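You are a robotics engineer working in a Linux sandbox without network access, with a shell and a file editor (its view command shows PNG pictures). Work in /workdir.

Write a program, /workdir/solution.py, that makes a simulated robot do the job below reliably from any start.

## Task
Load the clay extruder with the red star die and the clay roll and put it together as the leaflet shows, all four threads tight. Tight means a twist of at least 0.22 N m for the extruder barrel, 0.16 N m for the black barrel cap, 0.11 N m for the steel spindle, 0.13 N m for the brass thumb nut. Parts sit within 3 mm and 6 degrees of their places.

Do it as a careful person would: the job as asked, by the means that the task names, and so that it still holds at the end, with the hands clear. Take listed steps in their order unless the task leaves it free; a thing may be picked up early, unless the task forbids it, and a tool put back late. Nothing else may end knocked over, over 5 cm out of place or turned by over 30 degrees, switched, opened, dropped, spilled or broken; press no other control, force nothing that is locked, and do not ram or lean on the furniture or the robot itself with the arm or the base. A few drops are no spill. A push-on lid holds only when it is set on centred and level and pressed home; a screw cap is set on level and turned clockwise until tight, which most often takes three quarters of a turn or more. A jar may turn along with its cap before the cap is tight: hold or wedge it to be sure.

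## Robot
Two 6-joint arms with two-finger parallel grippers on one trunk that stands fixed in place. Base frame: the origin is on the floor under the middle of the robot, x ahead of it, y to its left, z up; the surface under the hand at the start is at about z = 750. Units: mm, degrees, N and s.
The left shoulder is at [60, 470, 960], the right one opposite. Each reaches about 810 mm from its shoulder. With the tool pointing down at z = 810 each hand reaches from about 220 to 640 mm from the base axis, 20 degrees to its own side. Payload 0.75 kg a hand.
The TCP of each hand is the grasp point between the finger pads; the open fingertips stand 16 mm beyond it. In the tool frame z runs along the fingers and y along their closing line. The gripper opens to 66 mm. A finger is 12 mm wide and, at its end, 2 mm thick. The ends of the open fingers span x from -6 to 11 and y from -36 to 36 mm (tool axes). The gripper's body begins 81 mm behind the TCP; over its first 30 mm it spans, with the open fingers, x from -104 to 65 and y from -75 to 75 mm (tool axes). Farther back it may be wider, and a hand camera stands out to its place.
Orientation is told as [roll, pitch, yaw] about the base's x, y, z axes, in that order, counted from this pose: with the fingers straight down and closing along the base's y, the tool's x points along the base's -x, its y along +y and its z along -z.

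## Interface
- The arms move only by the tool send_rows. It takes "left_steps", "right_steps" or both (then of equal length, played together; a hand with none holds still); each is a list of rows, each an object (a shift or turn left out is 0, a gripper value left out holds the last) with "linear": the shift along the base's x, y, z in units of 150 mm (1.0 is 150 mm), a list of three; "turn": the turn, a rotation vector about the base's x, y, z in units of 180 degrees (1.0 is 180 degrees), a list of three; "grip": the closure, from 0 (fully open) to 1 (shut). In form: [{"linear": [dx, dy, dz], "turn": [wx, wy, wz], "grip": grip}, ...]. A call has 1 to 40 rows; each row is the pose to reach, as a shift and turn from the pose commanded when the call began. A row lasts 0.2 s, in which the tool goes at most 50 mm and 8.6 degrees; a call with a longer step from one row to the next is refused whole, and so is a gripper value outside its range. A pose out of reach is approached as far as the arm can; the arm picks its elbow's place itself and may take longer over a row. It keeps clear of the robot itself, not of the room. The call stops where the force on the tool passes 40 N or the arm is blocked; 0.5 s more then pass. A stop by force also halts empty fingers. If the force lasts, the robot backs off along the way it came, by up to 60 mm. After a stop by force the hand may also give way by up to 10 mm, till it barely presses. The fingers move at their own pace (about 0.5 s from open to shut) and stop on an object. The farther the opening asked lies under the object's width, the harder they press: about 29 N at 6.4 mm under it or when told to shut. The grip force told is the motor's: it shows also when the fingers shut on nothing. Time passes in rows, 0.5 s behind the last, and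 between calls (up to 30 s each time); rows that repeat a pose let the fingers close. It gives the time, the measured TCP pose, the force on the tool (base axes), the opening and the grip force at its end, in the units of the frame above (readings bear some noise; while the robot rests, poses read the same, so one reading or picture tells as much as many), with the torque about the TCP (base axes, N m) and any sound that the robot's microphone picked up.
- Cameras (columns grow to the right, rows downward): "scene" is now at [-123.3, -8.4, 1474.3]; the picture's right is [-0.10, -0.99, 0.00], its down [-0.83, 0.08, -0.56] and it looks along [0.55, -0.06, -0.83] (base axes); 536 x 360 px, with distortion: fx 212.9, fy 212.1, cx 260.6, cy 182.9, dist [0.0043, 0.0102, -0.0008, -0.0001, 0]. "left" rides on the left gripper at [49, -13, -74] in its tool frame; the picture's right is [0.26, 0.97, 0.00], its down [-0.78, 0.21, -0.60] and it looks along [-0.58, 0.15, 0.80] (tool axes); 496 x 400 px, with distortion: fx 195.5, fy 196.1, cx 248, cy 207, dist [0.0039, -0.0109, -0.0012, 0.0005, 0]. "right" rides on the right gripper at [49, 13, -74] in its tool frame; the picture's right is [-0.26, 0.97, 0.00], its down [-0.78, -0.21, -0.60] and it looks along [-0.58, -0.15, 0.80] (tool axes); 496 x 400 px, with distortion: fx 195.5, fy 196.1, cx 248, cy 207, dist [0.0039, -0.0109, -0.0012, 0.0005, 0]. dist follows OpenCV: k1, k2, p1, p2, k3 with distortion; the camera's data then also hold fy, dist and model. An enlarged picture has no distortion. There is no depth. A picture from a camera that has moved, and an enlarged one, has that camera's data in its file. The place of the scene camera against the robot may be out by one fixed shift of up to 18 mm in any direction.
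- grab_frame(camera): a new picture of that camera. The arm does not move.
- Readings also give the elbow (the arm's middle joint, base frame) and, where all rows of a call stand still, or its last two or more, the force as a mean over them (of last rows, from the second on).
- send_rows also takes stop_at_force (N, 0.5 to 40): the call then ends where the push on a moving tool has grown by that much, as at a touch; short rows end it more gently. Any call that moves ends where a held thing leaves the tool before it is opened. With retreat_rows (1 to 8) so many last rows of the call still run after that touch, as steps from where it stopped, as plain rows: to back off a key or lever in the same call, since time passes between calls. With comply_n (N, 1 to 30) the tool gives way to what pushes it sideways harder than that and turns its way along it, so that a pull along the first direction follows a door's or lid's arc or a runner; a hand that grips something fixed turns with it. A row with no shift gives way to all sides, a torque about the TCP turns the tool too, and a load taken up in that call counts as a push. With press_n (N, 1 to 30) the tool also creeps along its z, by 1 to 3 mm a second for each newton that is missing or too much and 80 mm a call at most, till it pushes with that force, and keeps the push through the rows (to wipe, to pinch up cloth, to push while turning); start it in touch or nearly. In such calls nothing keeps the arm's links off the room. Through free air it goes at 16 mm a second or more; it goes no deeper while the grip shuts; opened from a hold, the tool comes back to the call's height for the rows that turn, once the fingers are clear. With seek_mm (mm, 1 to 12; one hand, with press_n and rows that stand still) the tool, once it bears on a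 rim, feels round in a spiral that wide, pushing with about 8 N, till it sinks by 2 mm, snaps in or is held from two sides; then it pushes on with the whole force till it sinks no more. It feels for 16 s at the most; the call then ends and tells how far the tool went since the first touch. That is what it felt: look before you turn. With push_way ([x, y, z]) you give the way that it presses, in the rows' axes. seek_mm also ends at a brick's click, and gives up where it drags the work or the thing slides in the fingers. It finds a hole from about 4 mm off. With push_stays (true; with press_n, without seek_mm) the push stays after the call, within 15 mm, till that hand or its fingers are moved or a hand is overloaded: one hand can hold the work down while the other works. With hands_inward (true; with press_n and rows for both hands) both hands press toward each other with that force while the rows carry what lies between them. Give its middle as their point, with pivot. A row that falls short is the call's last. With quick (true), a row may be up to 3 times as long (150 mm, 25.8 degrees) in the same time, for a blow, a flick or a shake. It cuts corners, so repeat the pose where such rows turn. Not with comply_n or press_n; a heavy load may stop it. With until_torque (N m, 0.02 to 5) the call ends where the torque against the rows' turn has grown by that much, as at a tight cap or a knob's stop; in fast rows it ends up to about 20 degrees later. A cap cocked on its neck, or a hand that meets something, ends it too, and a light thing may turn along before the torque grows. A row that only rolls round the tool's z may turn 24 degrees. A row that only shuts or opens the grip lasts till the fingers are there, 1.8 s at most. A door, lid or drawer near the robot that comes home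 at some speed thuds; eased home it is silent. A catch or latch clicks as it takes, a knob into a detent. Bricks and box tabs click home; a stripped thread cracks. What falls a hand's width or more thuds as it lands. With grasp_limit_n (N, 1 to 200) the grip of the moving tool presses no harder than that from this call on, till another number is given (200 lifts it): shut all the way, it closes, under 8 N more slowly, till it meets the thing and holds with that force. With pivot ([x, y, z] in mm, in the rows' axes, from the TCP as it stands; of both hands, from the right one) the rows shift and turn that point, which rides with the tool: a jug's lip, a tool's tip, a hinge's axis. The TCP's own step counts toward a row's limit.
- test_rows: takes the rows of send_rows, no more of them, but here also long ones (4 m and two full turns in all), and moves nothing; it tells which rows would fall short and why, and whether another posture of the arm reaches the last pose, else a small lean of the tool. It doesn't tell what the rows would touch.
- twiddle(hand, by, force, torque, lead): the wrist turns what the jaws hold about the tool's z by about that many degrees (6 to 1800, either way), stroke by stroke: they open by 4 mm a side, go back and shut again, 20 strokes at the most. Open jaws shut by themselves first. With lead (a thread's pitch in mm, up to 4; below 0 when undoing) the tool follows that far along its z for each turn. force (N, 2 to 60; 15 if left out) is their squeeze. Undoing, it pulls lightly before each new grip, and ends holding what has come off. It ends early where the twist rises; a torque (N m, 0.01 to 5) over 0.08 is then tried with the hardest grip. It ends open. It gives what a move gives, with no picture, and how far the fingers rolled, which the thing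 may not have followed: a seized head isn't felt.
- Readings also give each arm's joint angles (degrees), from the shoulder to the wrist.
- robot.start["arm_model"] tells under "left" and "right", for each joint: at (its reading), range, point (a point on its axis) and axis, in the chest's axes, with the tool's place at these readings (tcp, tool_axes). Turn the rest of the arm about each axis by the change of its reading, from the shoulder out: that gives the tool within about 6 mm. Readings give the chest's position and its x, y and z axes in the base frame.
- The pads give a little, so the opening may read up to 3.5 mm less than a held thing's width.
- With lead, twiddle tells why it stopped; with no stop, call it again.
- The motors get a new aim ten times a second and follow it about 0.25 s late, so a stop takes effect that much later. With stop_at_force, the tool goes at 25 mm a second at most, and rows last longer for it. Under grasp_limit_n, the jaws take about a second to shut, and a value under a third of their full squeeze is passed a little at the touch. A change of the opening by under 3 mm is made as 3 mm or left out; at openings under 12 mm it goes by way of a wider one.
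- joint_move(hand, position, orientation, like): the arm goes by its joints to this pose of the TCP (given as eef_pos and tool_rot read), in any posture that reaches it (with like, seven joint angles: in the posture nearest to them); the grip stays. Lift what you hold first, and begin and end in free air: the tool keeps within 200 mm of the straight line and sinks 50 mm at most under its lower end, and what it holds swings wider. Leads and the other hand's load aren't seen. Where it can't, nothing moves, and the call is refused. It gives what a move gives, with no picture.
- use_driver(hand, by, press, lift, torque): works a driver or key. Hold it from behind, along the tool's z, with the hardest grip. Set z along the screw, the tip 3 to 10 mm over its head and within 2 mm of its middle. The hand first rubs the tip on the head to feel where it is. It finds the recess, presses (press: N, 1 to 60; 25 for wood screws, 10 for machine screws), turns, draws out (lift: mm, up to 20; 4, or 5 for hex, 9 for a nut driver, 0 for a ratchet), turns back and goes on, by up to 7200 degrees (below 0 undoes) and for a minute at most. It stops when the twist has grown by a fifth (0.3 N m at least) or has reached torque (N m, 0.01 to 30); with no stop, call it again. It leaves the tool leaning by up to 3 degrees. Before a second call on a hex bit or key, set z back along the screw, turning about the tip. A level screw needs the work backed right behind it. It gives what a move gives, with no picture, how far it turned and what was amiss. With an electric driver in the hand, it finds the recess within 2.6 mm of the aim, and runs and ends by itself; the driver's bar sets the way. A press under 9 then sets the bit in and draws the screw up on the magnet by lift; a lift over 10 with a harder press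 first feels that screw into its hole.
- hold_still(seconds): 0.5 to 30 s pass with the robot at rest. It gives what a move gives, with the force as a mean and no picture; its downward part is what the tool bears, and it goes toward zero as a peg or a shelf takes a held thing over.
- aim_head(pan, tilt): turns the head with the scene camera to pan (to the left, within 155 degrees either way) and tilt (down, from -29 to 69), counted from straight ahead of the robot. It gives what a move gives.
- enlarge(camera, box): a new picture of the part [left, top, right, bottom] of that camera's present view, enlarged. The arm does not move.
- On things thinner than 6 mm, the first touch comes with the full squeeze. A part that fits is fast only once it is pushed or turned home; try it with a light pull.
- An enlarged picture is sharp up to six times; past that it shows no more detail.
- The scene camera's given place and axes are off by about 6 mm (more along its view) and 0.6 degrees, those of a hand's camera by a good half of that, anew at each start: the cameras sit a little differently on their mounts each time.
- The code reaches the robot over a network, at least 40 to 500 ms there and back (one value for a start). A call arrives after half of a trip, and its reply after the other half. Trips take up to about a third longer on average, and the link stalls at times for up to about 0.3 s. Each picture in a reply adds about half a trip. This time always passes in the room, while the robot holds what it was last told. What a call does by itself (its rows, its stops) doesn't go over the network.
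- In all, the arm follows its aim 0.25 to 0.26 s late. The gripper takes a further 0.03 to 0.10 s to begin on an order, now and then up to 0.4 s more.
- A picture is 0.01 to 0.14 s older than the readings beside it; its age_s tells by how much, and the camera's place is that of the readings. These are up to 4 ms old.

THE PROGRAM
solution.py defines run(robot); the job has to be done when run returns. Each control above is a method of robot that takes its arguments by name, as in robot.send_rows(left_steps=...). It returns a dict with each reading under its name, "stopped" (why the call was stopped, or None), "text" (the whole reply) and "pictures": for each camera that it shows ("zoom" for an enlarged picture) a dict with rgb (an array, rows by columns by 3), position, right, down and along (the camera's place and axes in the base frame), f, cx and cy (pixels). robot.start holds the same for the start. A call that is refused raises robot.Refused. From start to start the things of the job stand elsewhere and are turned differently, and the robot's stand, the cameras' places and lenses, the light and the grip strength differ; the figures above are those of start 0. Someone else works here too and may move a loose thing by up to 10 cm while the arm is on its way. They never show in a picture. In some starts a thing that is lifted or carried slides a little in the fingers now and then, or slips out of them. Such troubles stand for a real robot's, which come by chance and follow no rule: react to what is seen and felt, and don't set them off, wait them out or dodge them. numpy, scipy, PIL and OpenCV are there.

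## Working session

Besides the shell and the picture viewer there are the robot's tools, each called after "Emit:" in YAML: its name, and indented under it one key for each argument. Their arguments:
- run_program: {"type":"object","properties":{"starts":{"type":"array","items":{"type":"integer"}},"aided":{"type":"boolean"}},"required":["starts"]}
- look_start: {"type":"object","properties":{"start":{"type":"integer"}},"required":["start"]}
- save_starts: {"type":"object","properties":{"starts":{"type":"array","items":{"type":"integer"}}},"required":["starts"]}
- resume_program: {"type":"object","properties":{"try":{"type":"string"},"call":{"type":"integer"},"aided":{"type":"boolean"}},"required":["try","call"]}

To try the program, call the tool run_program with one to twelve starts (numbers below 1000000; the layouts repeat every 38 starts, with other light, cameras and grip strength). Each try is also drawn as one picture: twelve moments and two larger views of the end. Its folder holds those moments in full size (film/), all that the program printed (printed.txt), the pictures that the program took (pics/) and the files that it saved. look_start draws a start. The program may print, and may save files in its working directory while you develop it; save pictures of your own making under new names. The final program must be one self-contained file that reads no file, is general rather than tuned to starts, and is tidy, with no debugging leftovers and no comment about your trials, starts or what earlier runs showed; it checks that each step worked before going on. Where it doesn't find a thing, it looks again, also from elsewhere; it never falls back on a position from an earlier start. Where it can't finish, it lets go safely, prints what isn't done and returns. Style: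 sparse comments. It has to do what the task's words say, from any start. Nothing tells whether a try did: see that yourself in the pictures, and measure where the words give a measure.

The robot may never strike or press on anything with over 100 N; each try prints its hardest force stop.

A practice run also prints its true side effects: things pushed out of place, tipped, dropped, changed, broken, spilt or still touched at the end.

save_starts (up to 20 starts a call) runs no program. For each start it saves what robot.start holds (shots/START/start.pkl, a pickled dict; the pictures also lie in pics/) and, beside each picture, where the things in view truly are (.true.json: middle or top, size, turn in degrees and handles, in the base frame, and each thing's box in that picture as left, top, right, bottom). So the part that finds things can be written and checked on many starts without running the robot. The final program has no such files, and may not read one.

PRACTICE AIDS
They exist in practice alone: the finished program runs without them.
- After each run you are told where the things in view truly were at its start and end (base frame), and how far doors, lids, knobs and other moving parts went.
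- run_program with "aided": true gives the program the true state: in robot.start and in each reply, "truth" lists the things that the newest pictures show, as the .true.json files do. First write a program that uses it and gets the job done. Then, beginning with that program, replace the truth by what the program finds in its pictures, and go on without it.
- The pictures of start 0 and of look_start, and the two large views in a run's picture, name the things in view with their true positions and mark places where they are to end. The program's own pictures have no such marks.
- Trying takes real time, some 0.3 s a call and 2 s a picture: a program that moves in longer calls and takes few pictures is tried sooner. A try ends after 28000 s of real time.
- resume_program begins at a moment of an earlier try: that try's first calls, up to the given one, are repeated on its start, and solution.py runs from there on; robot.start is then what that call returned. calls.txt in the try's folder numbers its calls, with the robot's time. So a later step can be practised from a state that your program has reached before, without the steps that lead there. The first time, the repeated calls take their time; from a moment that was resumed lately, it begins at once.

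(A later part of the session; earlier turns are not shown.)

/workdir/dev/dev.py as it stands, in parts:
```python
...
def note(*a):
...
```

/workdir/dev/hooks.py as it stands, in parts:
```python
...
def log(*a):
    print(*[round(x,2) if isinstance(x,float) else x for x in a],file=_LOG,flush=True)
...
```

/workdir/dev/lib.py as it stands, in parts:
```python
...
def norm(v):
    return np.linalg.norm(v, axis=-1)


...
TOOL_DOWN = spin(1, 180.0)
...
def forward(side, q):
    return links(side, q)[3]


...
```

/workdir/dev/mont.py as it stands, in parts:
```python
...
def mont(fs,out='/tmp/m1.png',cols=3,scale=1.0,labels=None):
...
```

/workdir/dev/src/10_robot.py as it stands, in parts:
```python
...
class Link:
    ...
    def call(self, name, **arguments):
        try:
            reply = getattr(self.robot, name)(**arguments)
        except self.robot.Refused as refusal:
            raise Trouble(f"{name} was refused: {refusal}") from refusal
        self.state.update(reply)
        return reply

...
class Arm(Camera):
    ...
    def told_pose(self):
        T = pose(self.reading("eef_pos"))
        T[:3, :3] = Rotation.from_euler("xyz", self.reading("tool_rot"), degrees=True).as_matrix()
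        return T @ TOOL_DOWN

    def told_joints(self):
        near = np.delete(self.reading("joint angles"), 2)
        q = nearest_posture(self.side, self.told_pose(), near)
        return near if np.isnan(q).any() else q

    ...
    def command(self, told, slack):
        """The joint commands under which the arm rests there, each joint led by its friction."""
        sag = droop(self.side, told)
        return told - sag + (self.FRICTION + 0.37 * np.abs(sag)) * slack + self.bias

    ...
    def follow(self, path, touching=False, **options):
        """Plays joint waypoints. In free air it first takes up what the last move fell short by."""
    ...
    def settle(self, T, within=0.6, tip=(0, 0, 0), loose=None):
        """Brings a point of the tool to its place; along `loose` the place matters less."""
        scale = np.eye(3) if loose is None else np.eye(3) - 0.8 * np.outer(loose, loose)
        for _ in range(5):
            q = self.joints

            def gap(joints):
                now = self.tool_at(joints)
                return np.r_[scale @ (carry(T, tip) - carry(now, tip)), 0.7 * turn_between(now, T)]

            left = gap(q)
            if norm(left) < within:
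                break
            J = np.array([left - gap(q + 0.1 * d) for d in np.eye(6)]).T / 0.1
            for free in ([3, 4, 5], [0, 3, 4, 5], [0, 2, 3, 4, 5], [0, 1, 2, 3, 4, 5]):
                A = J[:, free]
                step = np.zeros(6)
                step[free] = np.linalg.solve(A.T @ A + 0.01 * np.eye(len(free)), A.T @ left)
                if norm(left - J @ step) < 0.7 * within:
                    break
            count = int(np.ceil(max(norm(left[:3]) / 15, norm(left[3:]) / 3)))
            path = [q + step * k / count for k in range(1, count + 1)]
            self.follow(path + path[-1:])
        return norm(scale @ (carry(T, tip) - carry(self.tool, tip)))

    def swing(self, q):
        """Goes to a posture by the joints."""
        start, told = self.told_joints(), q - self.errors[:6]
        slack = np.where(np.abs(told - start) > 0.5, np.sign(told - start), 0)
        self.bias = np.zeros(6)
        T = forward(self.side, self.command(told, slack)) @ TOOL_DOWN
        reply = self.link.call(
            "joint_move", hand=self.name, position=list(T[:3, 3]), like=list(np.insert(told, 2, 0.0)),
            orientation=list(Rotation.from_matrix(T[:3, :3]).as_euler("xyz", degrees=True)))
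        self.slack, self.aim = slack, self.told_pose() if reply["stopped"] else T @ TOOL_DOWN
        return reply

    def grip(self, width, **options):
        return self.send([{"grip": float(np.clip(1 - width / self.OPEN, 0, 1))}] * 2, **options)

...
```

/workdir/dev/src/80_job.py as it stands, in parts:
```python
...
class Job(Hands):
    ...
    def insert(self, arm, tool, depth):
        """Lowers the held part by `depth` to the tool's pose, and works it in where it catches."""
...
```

```bash
cd /workdir/dev; cat src/80_job.py; cat hooks.py dev.py t15.py build.py last.sh sim.py mont.py
```

```text
# ---------------------------------------------------------------- the job

class Step:
    """Heights are those of the part's foot over the stand's: where it enters, is let go and ends."""

    def __init__(self, kind, focus, entry, rest, seat, torque=0.0, twists=()):
        self.kind, self.focus = kind, block_corners(*focus)
        self.entry, self.rest, self.seat = entry, rest, seat
        self.torque, self.twists = torque, twists
        self.period = 90 if kind is HANDLE else kind.period


LEAD = 2.0
SLIDE_END = pose((0, -12, 12), (0, 0, 90))
STAND_TOP = block_corners(-35, 35, -30, 30, 55, 76)
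SQUARE = Kind("spindle", Shape([(14.9, 37, 49), (2.9, 59, 72)], [(-5, 5, -5, 5, 49, 59)]), "grey", [])
LEANS = (0, -15, 15, -28, -40, -52, -62, -75, -90)
STEPS = [Step(DIE, (-22, 22, -22, 22, 0, 19), 74, 66, 66),
         Step(BARREL, (-20, 20, -20, 20, 65, 93), 84, 68, 62, 0.22, grips(52, 13, 7, LEANS)),
         Step(CLAY, (-15, 15, -15, 15, 50, 57), 154, 115, 84),
         Step(PISTON, (-15, 15, -15, 15, 10, 25), 154, 142, 140),
         Step(CAP, (-25, 25, -25, 25, 18, 41), 154, 138, 132, 0.16, grips(48, 18, 9, LEANS)),
         Step(SPINDLE, (-16, 16, -16, 16, 36, 73), 172, 141, 135, 0.11, grips(30, 43.5, 5, LEANS)),
         Step(HANDLE, (-30, 30, -12, 12, 0, 13), 207, 184, 184),
         Step(NUT, (-14, 14, -14, 14, 0, 14), 207, 200, 196, 0.13, grips(27, 7.5, 5, LEANS)),
         Step(SLIDE, (-56, 56, -28, 28, 0, 17), 16, 12, 12)]
STEP_OF = {step.kind: step for step in STEPS}
HOSTS = {DIE: STAND, BARREL: DIE, CLAY: BARREL, PISTON: BARREL, CAP: BARREL, SPINDLE: CAP, HANDLE: SPINDLE, NUT: SPINDLE}


class Job(Hands):
    square = 0.0

    def goal(self, kind, height):
        stand = self.room.places[STAND]
        if kind is SLIDE:
            return stand @ SLIDE_END @ shift(z=height - 12)
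        return stand @ shift(z=height) @ spin(2, self.square)

    def turned(self, tools, angle):
        centre = self.room.places[STAND][:3, 3]
        return pose(centre) @ spin(2, angle) @ pose(-centre) @ tools

    # ------------------------------------------------------------ planning

    def placings(self, arm, grip, step, hold=None):
        hold = inv(grip.tool) if hold is None else hold
        kind, solids = step.kind, self.room.obstacles(arm, [step.kind], parked=True)
        places = self.goal(kind, step.rest) @ spin(2, np.arange(0, 360, step.period or 10))
        tools = places @ inv(hold)
        if kind is SLIDE:
            paths = np.array([[place @ shift(x, 0, z) @ inv(hold) for x, z in way] for place, way in zip(places, (
                ((-82, 30), (-82, 0), (-40, 0), (0, 0)), ((-106, 30), (-106, 11), (-50, 11), (0, 0))))])
            return self.stance(arm, grip, np.concatenate([paths, raised_by(tools, 15, 45)[:, None]], 1), solids, (0, 5))
        ending = self.turned(tools, -30) if step.torque else tools
        paths = np.stack([shift(z=step.entry - step.rest + 18) @ tools, tools, ending, raised_by(ending, 20, 45)], 1)
        return self.stance(arm, grip, paths, solids)

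    def ways_to_pick(self, kind, place, choices):
        """(cost, stance) for each of the choices (cost, arm, grip) that can take the thing there, best first."""
        ways, solids = [], {arm: self.room.obstacles(arm, [kind], parked=True) + [(kind.shape, place)] for arm in self.arms}
        for cost, arm, grip in choices:
            stance = self.pickings(arm, grip, kind, place, solids[arm])
            if stance is not None:
                ways.append((cost + stance.cost, stance))
        return sorted(ways, key=lambda way: way[0])

    def plan(self, step):
        """How to take the part, and where to put it down first if it cannot go straight to its place."""
        kind, place = step.kind, self.room.places[step.kind]
        anyhow = [(grip.cost, arm, grip) for arm in self.arms for grip in kind.grips]
        placings = [self.placings(arm, grip, step) for _, arm, grip in anyhow]
        finals = sorted(((s.grip.cost + 2 * s.cost, s.arm, s.grip) for s in placings if s), key=lambda way: way[0])
        if not finals:
            raise Trouble(f"neither hand can put the {kind.name} in its place")
        best = min([(cost, stance, None) for cost, stance in self.ways_to_pick(kind, place, finals)],
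                   key=lambda way: way[0], default=(np.inf, None, None))
        firsts = self.ways_to_pick(kind, place, anyhow)[:8] if best[0] > finals[0][0] + 9 else []
        for spot in self.free_spots(kind, 6) if firsts else ():
            for rank, rest in enumerate(kind.rests):
                for yaw in range(0, kind.period or 360, 30) if kind.period or abs(rest[2, 2]) < 0.99 else [0]:
                    between = pose(spot, (0, 0, yaw)) @ rest
                    downs = self.ways_to_pick(kind, between, [(cost, s.arm, s.grip) for cost, s in firsts])
                    if downs and downs[0][0] + finals[0][0] + 5 + 2 * rank < best[0]:
                        nexts = self.ways_to_pick(kind, between, finals[:6])
                        total = downs[0][0] + 4 + 2 * rank + (nexts[0][0] if nexts else 60)
                        if total < best[0]:
                            down = downs[0][1]
                            best = (total, next(s for _, s in firsts if (s.arm, s.grip) == (down.arm, down.grip)), down)
        if best[1] is None:
            raise Trouble(f"neither hand can take the {kind.name}")
        note("plan", kind, best[0], finals[0][0], best[1].arm.name, best[1].grip.pitch, best[1].grip.point, best[2] and best[2].tools[-1][:3, 3])
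        return best[1:]

    def strokes(self, step):
        """The arm and grip with the longest easy stroke: a stance whose poses run clockwise."""
        best = None
        for arm, grip in itertools.product(self.arms, step.twists):
            solids = self.room.obstacles(arm, [step.kind], parked=True)
            tools = self.goal(step.kind, step.seat) @ spin(2, -np.arange(0, 360, 5)) @ grip.tool
            high = shift(z=step.rest - step.seat) @ tools
            for q, upper, away in zip(*(arm.postures(T).swapaxes(0, 1) for T in (tools, high, raised_by(high, 20, 45)))):
                cost = np.maximum.reduce([awkwardness(q), awkwardness(upper), awkwardness(away)])
                cost[~(np.abs(np.roll(q, -1, 0) - q).max(1) < 14)] = np.inf
                good = np.isfinite(cost)
                if good.any():
                    cost[good] += np.where(self.room.arm_gaps(arm, q[good], opening(grip), solids) > 0.5, 0, np.inf)
                for count in (25, 19, 15, 11, 8, 6):
                    runs = (np.arange(72)[:, None] + np.arange(count)) % 72
                    total = cost[runs].max(1) + grip.cost / 2 + 45 / count
                    if total.min() < (np.inf if best is None else best.cost):
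                        run = runs[total.argmin()]
                        best = Stance(arm, grip, total.min(), tools[run], q[run])
        if best is None:
            raise Trouble(f"neither hand can turn the {step.kind.name}")
        note("strokes", best.arm.name, best.grip.pitch, best.cost, 5 * len(best.tools) - 5, best.joints[0], best.joints[-1])
        return best

    # ------------------------------------------------------------ looking at the assembly

    def find_axis(self, arm, kind, near, rise=0.5):
        """Looks at a part of the assembly and moves the whole to where that is seen; gives its height's error."""
        place, focus = self.room.places[kind], STAND_TOP if kind is STAND else STEP_OF[kind].focus
        self.go(arm, self.viewpoint(arm, kind, place, focus, near))
        guesses = [place @ shift(z=z) for z in ((0, -rise, rise) if rise > 1 else (0,))]
        support, seen = self.look(arm, kind, guesses, 6, (0.2, 0.2, 2, 4, 4, rise), focus)
        if support < 0.45:
            raise Trouble(f"the {kind.name} is not where it should be")
        gap = carry(seen, focus.mean(0)) - carry(place, focus.mean(0))
        for part in self.built:
            self.room.places[part] = shift(*gap[:2]) @ self.room.places[part]
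        return gap[2]

    def find_square(self, arm):
        place = self.room.places[SPINDLE]
        self.room.places[SQUARE] = self.room.places.pop(SPINDLE)
        support, seen = self.look(arm, SQUARE, [place @ spin(2, yaw) for yaw in range(0, 90, 5)], 2, (0.2, 0.2, 8, 1, 1, 0.5))
        self.room.places[SPINDLE] = self.room.places.pop(SQUARE)
        if support < 0.45:
            raise Trouble("the spindle's square is not to be seen")
        self.square = heading((inv(self.room.places[STAND]) @ seen)[:3, 0])

    # ------------------------------------------------------------ putting in

    def bring(self, arm, grip, step):
        """Takes the held part to just over its host; gives the tool's pose for the part at rest there."""
        stance = self.placings(arm, grip, step, arm.held[1])
        if stance is None:
            raise Trouble(f"the {step.kind.name} cannot be put in place as it is held")
        note("placing", stance.cost, stance.joints[1])
        self.find_axis(arm, HOSTS[step.kind], stance.joints[0])
        self.go(arm, stance.joints[0])
        self.check_hold(arm, grip)
        turns = spin(2, np.arange(0, 360, step.period or 1))
        return nearest_turn(self.goal(step.kind, step.rest) @ turns @ inv(arm.held[1]), stance.tools[1])

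    def insert(self, arm, tool, depth):
        """Lowers the held part by `depth` to the tool's pose, and works it in where it catches."""
        foot = arm.held[1][:3, 3]
        axis = carry(tool, foot)

        def height():
            return (carry(arm.tool, foot) - axis)[2]

        arm.line(nudged(tool, (0, 0, depth + 8)), 6)
        arm.line(nudged(tool, (0, 0, depth + 4)), 3)
        arm.settle(nudged(tool, (0, 0, depth + 2.5)), 0.7, foot, UP)
        note("over", carry(arm.tool, foot) - axis, turn_between(tool, arm.tool))
        catches = 0
        while catches < 7:
            start = height()
            if catches:
                turns = np.linspace(0, 4 * np.pi, 21)[1:]
                sway = (0.8 + 0.55 * catches) * np.sqrt(np.abs(np.sin(turns / 4)))
                poses = [nudged(tool, (r * np.cos(a), r * np.sin(a), max(start - 5, -4)), (0, 0, 3.5 * np.sin(a / 2)), axis)
                         for a, r in zip(turns, sway)]
            else:
                poses = [nudged(tool, (0, 0, z)) for z in np.linspace(start, max(start - 7, -3), 4)[1:]]
            q = arm.joints
            arm.follow([arm.posture_near(T, q) for T in poses], touching=True)
            note("down", catches, carry(arm.tool, foot) - axis, turn_between(tool, arm.tool), arm.reading("force"))
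            if height() < 1.2:
                break
            catches = 0 if start - height() > 1.5 else catches + 1
        return height()

    def swing_path(self, arm, tool, angles, sink=0.0):
        """Postures for the tool turned about the assembly's axis, as far as the arm can follow."""
        path = [arm.joints]
        for T in self.turned(shift(z=-sink) @ tool, np.array(angles, float)):
            q = arm.posture_near(T, path[-1])
            if not (within_limits(q) and abs(q[4]) > 9 and q[2] > 17):
                break
            path.append(q)
        return path

    def twist(self, arm, tool, angle, **options):
        """Turns the held part clockwise with a light push; gives how far, and whether the torque stopped it."""
        before = arm.tool
        reply = arm.follow(self.swing_path(arm, tool, -np.linspace(0, angle, int(angle / 4) + 2)[1:], 2.5), True, **options)
        return wrap(heading(before[:3, 1]) - heading(arm.tool[:3, 1])), bool(reply["stopped"])

    def screw(self, step):
        kind, stance = step.kind, self.strokes(step)
        arm, grip, span = stance.arm, stance.grip, 5.0 * (len(stance.tools) - 1)
        self.make_way(arm)
        arm.grip(opening(grip))
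        start = inv(self.goal(kind, step.seat)) @ stance.tools[0]
        height = (inv(self.room.places[STAND]) @ self.room.places[kind])[2, 3]
        height += self.find_axis(arm, kind, stance.joints[0], 2.0)
        note("height", height, truth(self, kind))
        tool = self.goal(kind, height) @ start
        self.go(arm, arm.posture_near(raised_by(tool, 20, 45), stance.joints[0]))
        arm.line(raised_by(tool, 5, 5), 8)
        total = 0.0
        while total < 3000:
            arm.settle(tool, 1.5)
            arm.grip(0)
            if abs(arm.width - grip.width + 1.5) > 4:
                raise Trouble(f"the {kind.name} is not between the fingers")
            angle, stopped = self.twist(arm, tool, span, until_torque=0.8 * step.torque + 0.04)
            total += angle
            note("stroke", total, stopped, arm.width, arm.reading("ft_torque")[2], arm.tool[:3, 3] - self.turned(tool, -angle)[:3, 3], truth(self, kind))
            arm.relax()
            arm.grip(opening(grip))
            height = max(height - LEAD * angle / 360, step.seat)
            tool = self.goal(kind, height) @ start
            arm.follow(self.swing_path(arm, tool, np.linspace(-angle, 0, int(abs(angle) / 6) + 2)), True)
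            if stopped and self.snug(arm, grip, tool) > step.torque:
                break
        self.room.places[kind] = self.goal(kind, height)
        self.let_go(arm, opening(grip))
        note("screwed", total, height + self.find_axis(arm, kind, arm.joints, 2.0), truth(self, kind))

    def snug(self, arm, grip, tool):
        """A short hard twist; gives the torque that it met."""
        arm.settle(tool, 1.5)
        arm.follow(self.swing_path(arm, tool, (-2, -4, -6)), True)
        arm.rest(1)
        free = arm.reading("ft_torque")[2]
        arm.grip(0)
        arm.follow(self.swing_path(arm, tool, (-8, -10, -12, -13)), True)
        arm.rest(1)
        torque = arm.reading("ft_torque")[2] - free
        note("snug", free, torque, arm.strain())
        arm.relax()
        arm.grip(opening(grip))
        arm.follow(self.swing_path(arm, tool, (-8, -4, 0)), True)
        return torque

    def push_slide(self, arm, grip, step):
        stance = self.placings(arm, grip, step, arm.held[1])
        if stance is None:
            raise Trouble("the slide cannot be put in place as it is held")
        stand = self.room.places[STAND]
        focus = block_corners(-62, 62, -62, 62, 0, 22)
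        self.go(arm, self.viewpoint(arm, STAND, stand, focus, stance.joints[0]))
        support, seen = self.look(arm, STAND, [stand @ spin(2, yaw) for yaw in (0, -2, 2, -4, 4)], 6, (0.2, 0.2, 3, 4, 4, 0.5), focus)
        if support < 0.4:
            raise Trouble("the stand's rails are not to be seen")
        for part in self.built:
            self.room.places[part] = seen @ inv(stand) @ self.room.places[part]
        self.go(arm, stance.joints[0])
        self.check_hold(arm, grip)
        stance = self.placings(arm, grip, step, arm.held[1]) or stance
        arm.line(nudged(stance.tools[1], (0, 0, 10)), 6)
        arm.settle(nudged(stance.tools[1], (0, 0, 7)), 0.8, loose=UP)
        arm.line(nudged(stance.tools[1], (0, 0, 1.5)), 3)
        end = stance.tools[3]
        lift = max(stance.tools[1][2, 3] - end[2, 3], 1.5)
        back = -3 * seen[:3, 1] * (lift > 5)
        for part in np.linspace(0, 1, 6)[1:]:
            arm.line(nudged(end, (stance.tools[1][:3, 3] - end[:3, 3]) * (1 - part) * [1, 1, 0] + back * part + UP * lift), 6)
            note("slide", (inv(seen) @ arm.tool @ arm.held[1])[:3, 3], arm.reading("force"))
        arm.line(nudged(end, back), 3, touching=True)
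        arm.line(nudged(end, 2.5 * seen[:3, 1]), 2, touching=True)
        note("slide", (inv(seen) @ arm.tool @ arm.held[1])[:3, 3], arm.reading("force"))

    def do(self, step):
        kind = step.kind
        while True:
            self.survey()
            taking, down = self.plan(step)
            arm, grip = taking.arm, taking.grip
            self.pick(kind, taking)
            if down is None:
                break
            self.put_down(down)
        if kind is SLIDE:
            self.push_slide(arm, grip, step)
            height = step.seat
        else:
            tool = self.bring(arm, grip, step)
            left = self.insert(arm, tool, step.entry - step.rest)
            note("rest", step.rest + left, truth(self, kind))
            height = step.seat
            if step.torque:
                height = step.rest + left
                note("first", self.twist(arm, shift(z=left) @ tool, 60), truth(self, kind))
        self.let_go(arm, opening(grip))
        self.room.places[kind] = self.goal(kind, height) if not kind.period else self.room.places[kind]
        self.built.append(kind)
        note("placed", truth(self, kind))
        if step.torque:
            self.screw(step)
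        if kind is SPINDLE:
            self.find_square(next(arm for arm in self.arms if np.abs(arm.joints - arm.home).max() > 8))
import pickle, time, os
np.set_printoptions(precision=2,suppress=True,linewidth=200)
_LOG=open('log.txt','w')
def log(*a):
    print(*[round(x,2) if isinstance(x,float) else x for x in a],file=_LOG,flush=True)
_call=Link.call
def _c(self,name,**k):
    self.count=getattr(self,'count',0)+1
    r=_call(self,name,**k)
    if 'truth' in r:
        self.truth=getattr(self,'truth',{t['name']:t for t in self.robot.start.get('truth',[])}); self.truth.update({t['name']:t for t in r['truth']})
    if r.get('stopped') or name in('twiddle',): log('   #',self.count,name,'stopped:',r.get('stopped'))
    extra=[l for l in r['text'].split('\n') if not l.startswith(('left_','right_','chest','head','time_s','taken')) and 'times;' not in l and 'stops so far' not in l and not l.startswith('stopped') and 'joints allow' not in l]
    if extra: log('   #',self.count,name,extra)
    return r
Link.call=_c
def _gs(self):
    d=dict(self.__dict__); d.pop('robot'); d['state']={k:v for k,v in d['state'].items() if k!='pictures'}; return d
Link.__getstate__=_gs
class _P(pickle.Pickler):
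    def persistent_id(self,o):
        if isinstance(o,(Kind,Solid)): return next((n for n,v in globals().items() if v is o and n.isupper()),None)
        return o.__name__ if isinstance(o,type) and globals().get(o.__name__) is o else None
    def reducer_override(self,o):
        t=type(o)
        if not isinstance(o,(type,tuple)) and globals().get(t.__name__) is t and t.__module__==__name__:
            st=o.__getstate__(); return (object.__new__,(t,),st)
        return NotImplemented
def dump(o,n):
    with open(n,'wb') as f: _P(f).dump(o)
def load(n):
    u=type('U',(pickle.Unpickler,),{'persistent_load':lambda s,i:globals()[i]})(open(n,'rb')); return u.load()
def resume(robot,f):
    st=load(f); link=st[0]; link.robot=robot; link.state.update(robot.start); link.count=getattr(link,'count',0)
    return st
def truth_pose(link,board,name):
    b=link.truth['extruder ware board']; t=link.truth[name]
    W=board.frame@inv(pose([b['centre'][0],b['centre'][1],760],(0,0,b['yaw']+90)))
    return W@pose(t['centre'],(0,0,t['yaw']))
def overlay(view,items,scale=1,screens=()):
    im=cv2.resize(view.rgb,None,fx=scale,fy=scale,interpolation=cv2.INTER_CUBIC)
    for k,(shape,T) in enumerate(items):
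        _,uv,n=drawn(shape,T,view,screens)
        for p in (uv+.5)*scale-.5: cv2.circle(im,(int(p[0]*16),int(p[1]*16)),18,[(0,255,255),(255,0,255),(0,255,0)][k%3],-1,cv2.LINE_AA,4)
    return im
NAMES={STAND:'extruder stand',DIE:'red star die',BARREL:'extruder barrel',CLAY:'red clay roll',PISTON:'brass piston',CAP:'black barrel cap',SPINDLE:'steel spindle',HANDLE:'orange handle bar',NUT:'brass thumb nut',SLIDE:'white catch slide',BLUE_DIE:'blue round die',YELLOW_DIE:'yellow square die'}
JOB=[None]; PICS=[0]; _SV=[]
def true_place(link,board,kind):
    t=link.truth[NAMES[kind]]; T=truth_pose(link,board,NAMES[kind])
    if kind is SLIDE: T=T@spin(2,90)
    tilt=t.get('tilt',0)
    if tilt>60: T=T@spin(1,-tilt if kind is SPINDLE else tilt)
    return T@pose(-kind.shape.middle)
def truth(h,kind,cam='scene'):
    if not h.link.robot.start.get('truth'): return ''
    h.link.truth.pop(NAMES[kind],None); h.link.shoot(cam); t=h.link.truth.get(NAMES[kind]); s=h.link.truth['extruder stand']
    return 'unseen' if t is None else f"T({t['centre'][0]-s['centre'][0]:.0f},{t['centre'][1]-s['centre'][1]:.0f}) z{t['foot_top_z'][0]-760:.0f}-{t['foot_top_z'][1]-760:.0f} yaw{t['yaw']:.0f} tilt{t['tilt']}"
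def note(*a):
    h=JOB[0]
    if a[0]=='survey':
        k,sc,T=a[1:]; d=''
        if T is not None and NAMES[k] in getattr(h.link,'truth',{}):
            e=norm((carry(T,k.shape.middle)-carry(true_place(h.link,h.board,k),k.shape.middle))); d=f'[{e:.0f}]' if e>4 else ''
        _SV.append(f"{k.name.split()[-1][:3]}{sc:.2f}{d}"); return
    if _SV: log('survey',*_SV); _SV.clear()
    log(f"{getattr(h.link,'count',0)}|{h.link.state['time_s']:.0f}" if h else '',*[x.name if isinstance(x,Kind) else x for x in a])
def snap(view,items,tag,screens=()):
    cv2.imwrite(f'v{PICS[0]:03d}_{tag}.jpg',overlay(view,items,screens=screens)[...,::-1]); PICS[0]+=1
_look=Hands.look
def _l(self,arm,kind,guesses,*a,**k):
    sh=arm.close_up; got=[]
    arm.close_up=lambda *p,**q:(got.append(sh(*p,**q)),got[-1])[1]
    try: s,T=_look(self,arm,kind,guesses,*a,**k)
    finally: del arm.close_up
    note('look',f'v{PICS[0]}',kind,round(s,2),turn_between(guesses[0],T).round(1),(carry(T,kind.shape.middle)-carry(guesses[0],kind.shape.middle)).round(1))
    if got and got[0] is not None:
        sc=self.screens(arm,[kind]); snap(got[0],[(kind.shape,T)],kind.name.split()[-1],sc)
        v=copy.copy(got[0]); [v.__dict__.pop(n,None) for n in ('shading','fields')]; dump((v,sc,kind,guesses,a,k,s,T),f'v{PICS[0]-1:03d}.pkl')
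    return s,T
Hands.look=_l
_Sinit=Survey.__init__
def _si(self,room,view,wood):
    _Sinit(self,room,view,wood); cv2.imwrite(f'v{PICS[0]:03d}_survey.jpg',view.rgb[...,::-1]); dump((copy.copy(view).__dict__.__class__({k:v for k,v in view.__dict__.items() if k not in('shading','fields')}),wood,room.frame,list(room.fixed),dict(room.places),list(JOB[0].built) if JOB[0] else [],getattr(JOB[0].link,'truth',None) if JOB[0] else None),f's{PICS[0]:03d}.pkl'); PICS[0]+=1
Survey.__init__=_si
def save(h,name): dump((h.link,h),name+'.pkl'); note('SAVED',name)
def cont(robot,f):
    h=resume(robot,'/workdir/runs/'+f+'.pkl')[1]; JOB[0]=h; return h
def run(robot):
    h=JOB[0]=Job(robot); h.start(); save(h,'start')
    for step in STEPS:
        h.do(step); save(h,step.kind.name.split()[-1])
import sys,glob,os
d=os.path.dirname(os.path.abspath(__file__))
src=''.join(open(f).read() for f in sorted(glob.glob(d+'/src/*.py')))
open(d+'/lib.py','w').write(src)
extra=''.join('\n'+open(d+'/'+f).read() for f in sys.argv[1:])
open(d+'/../solution.py','w').write(src+extra)
#!/bin/bash
cd /workdir/runs; d=$(ls -d 0* | tail -1); echo $d; cut -c1-${W:-220} $d/log.txt | tail -${N:-100}; ls $d/v*.png >/dev/null 2>&1 && python3 ../dev/mont.py ${1:-4} ${2:-0.8} $d/v*.png
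exec(open('/workdir/dev/dv.py').read()); exec(open('/workdir/dev/dev.py').read())
import glob,json
def fake(s):
    """A job on the true layout with ideal arms."""
    st=pickle.load(open(f'/workdir/shots/{s}/start.pkl','rb')); rb=type('R',(),{'start':st})
    h=Job(rb); h.link.truth={}
    for g in glob.glob(f'/workdir/shots/{s}/pics/*.true.json'):
        T=json.load(open(g))
        for t in (T if isinstance(T,list) else T['things']): h.link.truth.setdefault(t['name'],t)
    b=h.link.truth['extruder ware board']; h.board=type('B',(),{'frame':pose([*b['centre'][:2],760],(0,0,b['yaw']+90))})
    h.room=Room(h.board.frame,h.arms); h.built=[STAND]
    l=h.link.truth.get('extruder leaflet'); h.room.fixed.append((LEAFLET,pose([*l['centre'][:2],750],(0,0,l['yaw']+90))@shift(-68) if l else h.board.frame@shift(205,0,-10)))
    for k in NAMES:
        if NAMES[k] in h.link.truth: h.room.places[k]=true_place(h.link,h.board,k)
    return h
if __name__=='__main__':
  note=lambda *a:None
  for s in eval(sys.argv[1]):
    h=fake(s); o=[]; t0=time.time()
    for step in STEPS:
        k=step.kind; r=k.name.split()[-1][:3]+':'
        try:
            if k not in h.room.places: raise Trouble('unseen')
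            if k is HANDLE: h.square=float(sys.argv[2]) if len(sys.argv)>2 else 0.
            for n in range(3):
                t,d=h.plan(step); r+=f"{t.arm.name[0]}{t.grip.pitch}"+(f"x{t.grip.point[0]:.0f}" if t.grip.point[0] else '')+f"({t.cost:.0f}"
                if d is None: r+=f",{h.placings(t.arm,t.grip,step).cost:.0f})"; break
                r+=')>'; h.room.places[k]=d.tools[-1]@inv(d.grip.tool)
            if step.torque: h.room.places[k]=h.goal(k,step.seat); w=h.strokes(step); r+=f"S{w.arm.name[0]}{w.grip.pitch}/{5*len(w.tools)-5}"
        except Trouble as e: r+='!!'+str(e)[:22]
        h.room.places[k]=h.goal(k,step.seat); o.append(r)
    print(s,' '.join(o),round(time.time()-t0),flush=True)
import sys
from PIL import Image, ImageDraw
def mont(fs,out='/tmp/m1.png',cols=3,scale=1.0,labels=None):
    ims=[Image.open(f).convert('RGB') if isinstance(f,str) else Image.fromarray(f) for f in fs]
    w=int(max(i.size[0] for i in ims)*scale); h=int(max(i.size[1] for i in ims)*scale)
    rows=(len(ims)+cols-1)//cols
    W=Image.new('RGB',(w*min(cols,len(ims)),h*rows))
    for k,im in enumerate(ims):
        if scale!=1: im=im.resize((int(im.size[0]*scale),int(im.size[1]*scale)),Image.LANCZOS)
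        W.paste(im,((k%cols)*w,(k//cols)*h))
        t=labels[k] if labels else (fs[k].split('/')[-1][:-4] if isinstance(fs[k],str) else str(k))
        ImageDraw.Draw(W).text(((k%cols)*w+3,(k//cols)*h+2),str(t),fill=(0,255,255))
    W.save(out)
if __name__=='__main__':
    mont(sys.argv[3:],cols=int(sys.argv[1]),scale=float(sys.argv[2]))
```

```bash
cd /workdir/dev; python3 build.py hooks.py dev.py t15.py; cat > last.sh <<'EOF'
#!/bin/bash
# last.sh [run-dir-prefix]  prints log
cd /workdir/runs; d=$(ls -d ${1:-[0-9]}* | tail -1); echo $d; cut -c1-${W:-200} $d/log.txt | tail -n +${F:-1} | tail -${N:-150}
EOF
cat > pic.sh <<'EOF'
#!/bin/bash
# pic.sh RUNPREFIX n1 n2 ...
cd /workdir/runs; d=$(ls -d $1* | tail -1); shift; f=""; for n in "$@"; do f="$f $(ls $d/v$(printf %03d $n)_*.jpg)"; done; python3 ../dev/mont.py ${C:-3} ${S:-0.8} $f
EOF
chmod +x last.sh pic.sh
```

```text
(no output)
```

Emit:
run_program:
  starts: [6]
  aided: true

```text
start 6: the program crashed; ended at 206 s after 166 calls; force stops 0; side effects: ex barrel is still touched; picture: runs/029_start6/film.png
truly, at the start (base frame, mm): extruder stand middle [500.0, 30.0, 797.0], turned -90.0 degrees; red star die middle [555.0, 256.0, 769.0], turned 133.0 degrees; red clay roll middle [527.0, 339.0, 788.0], turned 54.0 degrees; brass piston middle [425.0, 150.0, 772.0], turned 0.0 degrees; orange handle bar middle [365.0, -136.0, 766.0], turned 69.0 degrees; white catch slide middle [323.0, 93.0, 768.0], turned 59.0 degrees; extruder barrel middle [506.0, 156.0, 783.0], turned 6.0 degrees; black barrel cap middle [564.0, -93.0, 780.0], turned -175.0 degrees; steel spindle middle [298.0, -268.0, 775.0], turned -19.0 degrees; brass thumb nut middle [598.0, -231.0, 766.0], turned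 -148.0 degrees; blue round die middle [345.0, 190.0, 769.0], turned -90.0 degrees; extruder ware board middle [440.0, 30.0, 763.0], turned -90.0 degrees; yellow square die middle [345.0, 340.0, 769.0], turned -90.0 degrees; extruder leaflet middle [711.0, 33.0, 883.0], turned -91.0 degrees
truly, at the end (base frame, mm): extruder stand middle [500.0, 30.0, 797.0], turned -90.0 degrees; red star die middle [500.0, 29.0, 835.0], turned 122.0 degrees; red clay roll middle [527.0, 339.0, 788.0], turned 54.0 degrees; brass piston middle [425.0, 150.0, 772.0], turned 0.0 degrees; orange handle bar middle [365.0, -136.0, 766.0], turned 69.0 degrees; white catch slide middle [323.0, 93.0, 768.0], turned 59.0 degrees; extruder barrel middle [510.0, -53.0, 1114.0], turned 112.0 degrees; black barrel cap middle [564.0, -93.0, 780.0], turned -175.0 degrees; steel spindle middle [299.0, -266.0, 775.0], turned 68.0 degrees; brass thumb nut middle [598.0, -231.0, 766.0], turned -148.0 degrees; extruder leaflet middle [711.0, 33.0, 883.0], turned -91.0 degrees; extruder ware board middle [440.0, 30.0, 763.0], turned -90.0 degrees
Traceback (most recent call last):
  File "solution.py", line 157, in call
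    reply = getattr(self.robot, name)(**arguments)
Refused: it found no way there; nothing moved

The above exception was the direct cause of the following exception:

Traceback (most recent call last):
  File "solution.py", line 1817, in run
    h.do(step); save(h,step.kind.name.split()[-1])
    ~~~~^^^^^^
  File "solution.py", line 1709, in do
    tool = self.bring(arm, grip, step)
  File "solution.py", line 1567, in bring
    self.find_axis(arm, HOSTS[step.kind], stance.joints[0])
    ~~~~~~~~~~~~~~^^^^^^^^^^^^^^^^^^^^^^^^^^^^^^^^^^^^^^^^^
  File "solution.py", line 1540, in find_axis
    self.go(arm, self.viewpoint(arm, kind, place, focus, near))
    ~~~~~~~^^^^^^^^^^^^^^^^^^^^^^^^^^^^^^^^^^^^^^^^^^^^^^^^^^^^
  File "solution.py", line 1276, in go
    if arm.swing(stop)["stopped"]:
       ~~~~~~~~~^^^^^^
  File "solution.py", line 420, in swing
    reply = self.link.call(
  File "solution.py", line 1733, in _c
    r=_call(self,name,**k)
  File "solution.py", line 159, in call
    raise Trouble(f"{name} was refused: {refusal}") from refusal
<run_path>.Trouble: joint_move was refused: it found no way there; nothing moved
```

```bash
cd /workdir/dev; ./last.sh; tail -3 ../runs/029_start6/calls.txt | cut -c1-400
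```

```text
029_start6
survey sta0.93 sli0.90 bar0.88 die0.97 die0.99 die1.00 rol0.97 cap0.88 bar0.84 nut0.93 pis0.99 spi0.84
15|16 cal left [ 0.71  0.73 -0.04 19.99 15.74 -5.93]
18|19 cal left [ -1.05   0.86  -0.06 -10.02  -1.77   0.48]
21|23 cal left [ 0.07 -0.48  0.09  2.54  1.69  0.01]
24|29 cal left [ 0.11  0.18 -0.    1.13 -0.79  0.32]
27|35 cal left [-0.05 -0.14 -0.01 -0.16  0.23 -0.65]
30|40 cal left [-0.16 -0.52 -0.1  -0.92  0.61 -0.88]
33|43 cal left [ 0.04 -0.07 -0.01 -0.4  -0.17 -0.71]
36|46 cal left [-0.14 -0.08  0.02 -0.11  0.25  0.23]
39|52 cal left [ 0.02  0.06  0.05  0.44 -0.26  0.07]
42|56 cal left [ 0.13 -0.12 -0.1  -1.01 -0.86 -1.  ]
45|60 cal left [ 0.05 -0.37  0.06 -1.68  0.24 -0.34]
48|62 cal left [-0.05 -0.14 -0.02 -0.5   0.63 -0.33]
52|67 cal right [ 1.25 -1.31 -2.66 -0.31 21.26 -3.83]
55|70 cal right [-1.22 -0.3   0.1   4.75  0.36  0.19]
58|75 cal right [-0.04  0.33  0.12 -0.7  -1.2   0.7 ]
61|80 cal right [ 0.36  0.1  -0.03  0.09 -0.25 -0.52]
64|86 cal right [-0.08 -0.06 -0.01 -0.11 -0.36 -2.07]
67|90 cal right [ 0.07 -0.06 -0.02  0.18 -0.98  0.16]
70|94 cal right [ 0.08 -0.08 -0.12 -1.27 -0.17  0.45]
73|98 cal right [ 0.04 -0.06  0.08 -0.43 -0.1  -0.73]
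76|103 cal right [-0.11 -0.25 -0.09 -0.33  0.21  0.34]
79|108 cal right [-0.02 -0.1  -0.17  0.4  -1.28 -0.67]
82|112 cal right [ 0.06 -0.39 -0.14 -1.19  0.04  0.19]
85|115 cal right [-0.13 -0.08 -0.08 -0.95  0.19 -0.65]
86|117 SAVED start
survey sli0.91 bar0.89 die0.97 die0.96 die1.00 rol0.99 cap0.86 bar0.81 nut0.91 pis0.88 spi0.81
94|117 plan red star die 4.0 2.73 left -15 [ 0.  0. 14.] None
98|123 look v2 red star die 1.0 [-0.  -0.1  0. ] [-0.1  0.   0.7]
106|132 shut 35.6 32.1
110|136 look v3 red star die 1.0 [-0.2 -0.1  0. ] [ 0.7 -1.2  0.9]
110|136 hold 35.6 [0.43 0.5  0.33] [ -8.    -0.35 -29.21]
110|136 placing 1.13 [46.57 51.71 48.98 -1.27 64.58  5.87]
113|139 look v4 stand 0.8 [-0.   0.1  0.1] [-0.3  0.2 -0.4]
117|142 look v5 red star die 1.0 [-0.   0.1  0. ] [-0.   0.1  0. ]
117|142 hold 35.6 [0.49 0.44 0.18] [ -7.94  -0.27 -29.24]
124|150 over [ 2.5  -2.3  13.07] [-0.52 -0.72  0.26]
125|151 down 0 [ 0.48 -1.1   8.59] [-0.18 -0.21  0.34] [-2.3  1.8  2.6]
126|152 down 0 [ 1.2  -1.45  6.98] [-0.25 -0.28  0.34] [ 2.5 -2.7  8.5]
127|154 down 0 [ 0.97 -1.2   6.58] [-0.38 -0.43  0.34] [-12.9  13.    5. ]
128|158 down 1 [ 1.35 -1.9   7.37] [-0.59 -0.65  0.03] [ 16.2 -14.9  -0.3]
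129|163 down 2 [ 0.54 -1.2   6.49] [-0.18 -0.35  0.26] [ 13.1 -11.9  -0.7]
130|167 down 3 [ 1.19 -1.15  6.39] [-0.2  -0.06 -0.19] [ 15.5 -14.9   1.2]
131|172 down 4 [ 0.37 -0.78  2.19] [-0.12  0.01  0.01] [ 17.6 -16.8  -2.1]
132|173 down 0 [ 0.56 -0.76  0.99] [-0.11 -0.41  0.19] [ 4.9 -4.9  9.5]
133|173 rest 66.99 T(0,-1) z66-84 yaw122 tilt0
137|178 placed T(0,-1) z66-84 yaw122 tilt0
137|178 SAVED die
survey sli0.92 bar0.88 die0.97 die0.99 rol0.97 cap0.88 bar0.87 nut0.91 pis0.87 spi0.88
146|180 plan barrel 4.31 3.06 left -90 [ 0.  0. 50.] None
150|188 look v7 barrel 0.77 [0.1 0.4 0.2] [0.  0.4 0.6]
160|199 shut 35.3 31.8
164|203 look v8 barrel 0.77 [ 0.  -0.4 -0.2] [-0.8  0.9  0.5]
164|203 hold 35.3 [ 0.29  0.43 -2.03] [-0.42 -0.03  0.2 ]
164|203 placing 1.36 [ 60.6   50.43  88.23  57.17 -64.52 -33.49]
163 203.4 s hold_still
164 203.5 s enlarge
165 206.2 s joint_move
```

```bash
cd /workdir/dev; python3 - <<'EOF'
import re
p='src/10_robot.py'; s=open(p).read()
old=s[s.index('    def swing(self, q):'):s.index('    def grip(self')]
new='''    def swing(self, q, halvings=4):
        """Goes to a posture by the joints, in pieces if need be."""
        start, told = self.told_joints(), q - self.errors[:6]
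        where = forward(self.side, np.linspace(start, told, 13))[:, :3, 3]
        bulge = norm(where - np.linspace(where[0], where[-1], 13)).max()
        if not halvings or (bulge < 170 and where[:, 2].min() > where[[0, -1], 2].min() - 35):
            slack = np.where(np.abs(told - start) > 0.5, np.sign(told - start), 0)
            self.bias = np.zeros(6)
            T = forward(self.side, self.command(told, slack)) @ TOOL_DOWN
            try:
                reply = self.link.call(
                    "joint_move", hand=self.name, position=list(T[:3, 3]), like=list(np.insert(told, 2, 0.0)),
                    orientation=list(Rotation.from_matrix(T[:3, :3]).as_euler("xyz", degrees=True)))
                self.slack, self.aim = slack, self.told_pose() if reply["stopped"] else T @ TOOL_DOWN
                return reply
            except Trouble:
                note("refused", start, told)
                if not halvings:
                    raise
        between = (self.joints + q) / 2
        between[4] = np.copysign(max(abs(between[4]), 8), between[4])
        reply = self.swing(between, halvings - 1)
        return reply if reply["stopped"] else self.swing(q, halvings - 1)

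'''
s=s.replace(old,new)
s=s.replace('''            self.follow(path + path[-1:])
        return norm''','''            self.follow(path + path[-1:])
            note("   settle", left[:3], step, self.joints - q, self.bias)
        return norm''')
open(p,'w').write(s)
EOF
python3 build.py hooks.py dev.py t15.py
```

```text
(no output)
```

Emit:
run_program:
  starts: [6]
  aided: true

```text
start 6: the program crashed; ended at 1141 s after 726 calls; force stops 0; side effects: none; picture: runs/030_start6/film.png
truly, at the start (base frame, mm): extruder stand middle [500.0, 30.0, 797.0], turned -90.0 degrees; red star die middle [555.0, 256.0, 769.0], turned 133.0 degrees; red clay roll middle [527.0, 339.0, 788.0], turned 54.0 degrees; brass piston middle [425.0, 150.0, 772.0], turned 0.0 degrees; orange handle bar middle [365.0, -136.0, 766.0], turned 69.0 degrees; white catch slide middle [323.0, 93.0, 768.0], turned 59.0 degrees; extruder barrel middle [506.0, 156.0, 783.0], turned 6.0 degrees; black barrel cap middle [564.0, -93.0, 780.0], turned -175.0 degrees; steel spindle middle [298.0, -268.0, 775.0], turned -19.0 degrees; brass thumb nut middle [598.0, -231.0, 766.0], turned -148.0 degrees; blue round die middle [345.0, 190.0, 769.0], turned -90.0 degrees; extruder ware board middle [440.0, 30.0, 763.0], turned -90.0 degrees; yellow square die middle [345.0, 340.0, 769.0], turned -90.0 degrees; extruder leaflet middle [711.0, 33.0, 883.0], turned -91.0 degrees
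truly, at the end (base frame, mm): extruder stand middle [503.0, 31.0, 797.0], turned -92.0 degrees; red star die middle [503.0, 30.0, 835.0], turned 110.0 degrees; red clay roll middle [502.0, 30.0, 872.0], turned 114.0 degrees; brass piston middle [502.0, 31.0, 912.0], turned 129.0 degrees; orange handle bar middle [366.0, -136.0, 766.0], turned 69.0 degrees; white catch slide middle [324.0, 93.0, 768.0], turned 59.0 degrees; extruder barrel middle [503.0, 31.0, 868.0], turned 127.0 degrees; black barrel cap middle [503.0, 31.0, 923.0], turned -173.0 degrees; steel spindle middle [503.0, 31.0, 966.0], turned 158.0 degrees; brass thumb nut middle [599.0, -231.0, 766.0], turned -148.0 degrees; extruder ware board middle [441.0, 30.0, 763.0], turned -90.0 degrees; blue round die middle [346.0, 190.0, 769.0], turned -90.0 degrees; extruder leaflet middle [711.0, 33.0, 883.0], turned -91.0 degrees; yellow square die middle [346.0, 340.0, 769.0], turned -90.0 degrees
Traceback (most recent call last):
  File "solution.py", line 1830, in run
    h.do(step); save(h,step.kind.name.split()[-1])
    ~~~~^^^^^^
  File "solution.py", line 1734, in do
    self.screw(step)
    ~~~~~~~~~~^^^^^^
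  File "solution.py", line 1633, in screw
    kind, stance = step.kind, self.strokes(step)
                              ~~~~~~~~~~~~^^^^^^
  File "solution.py", line 1544, in strokes
    raise Trouble(f"neither hand can turn the {step.kind.name}")
<run_path>.Trouble: neither hand can turn the spindle
```

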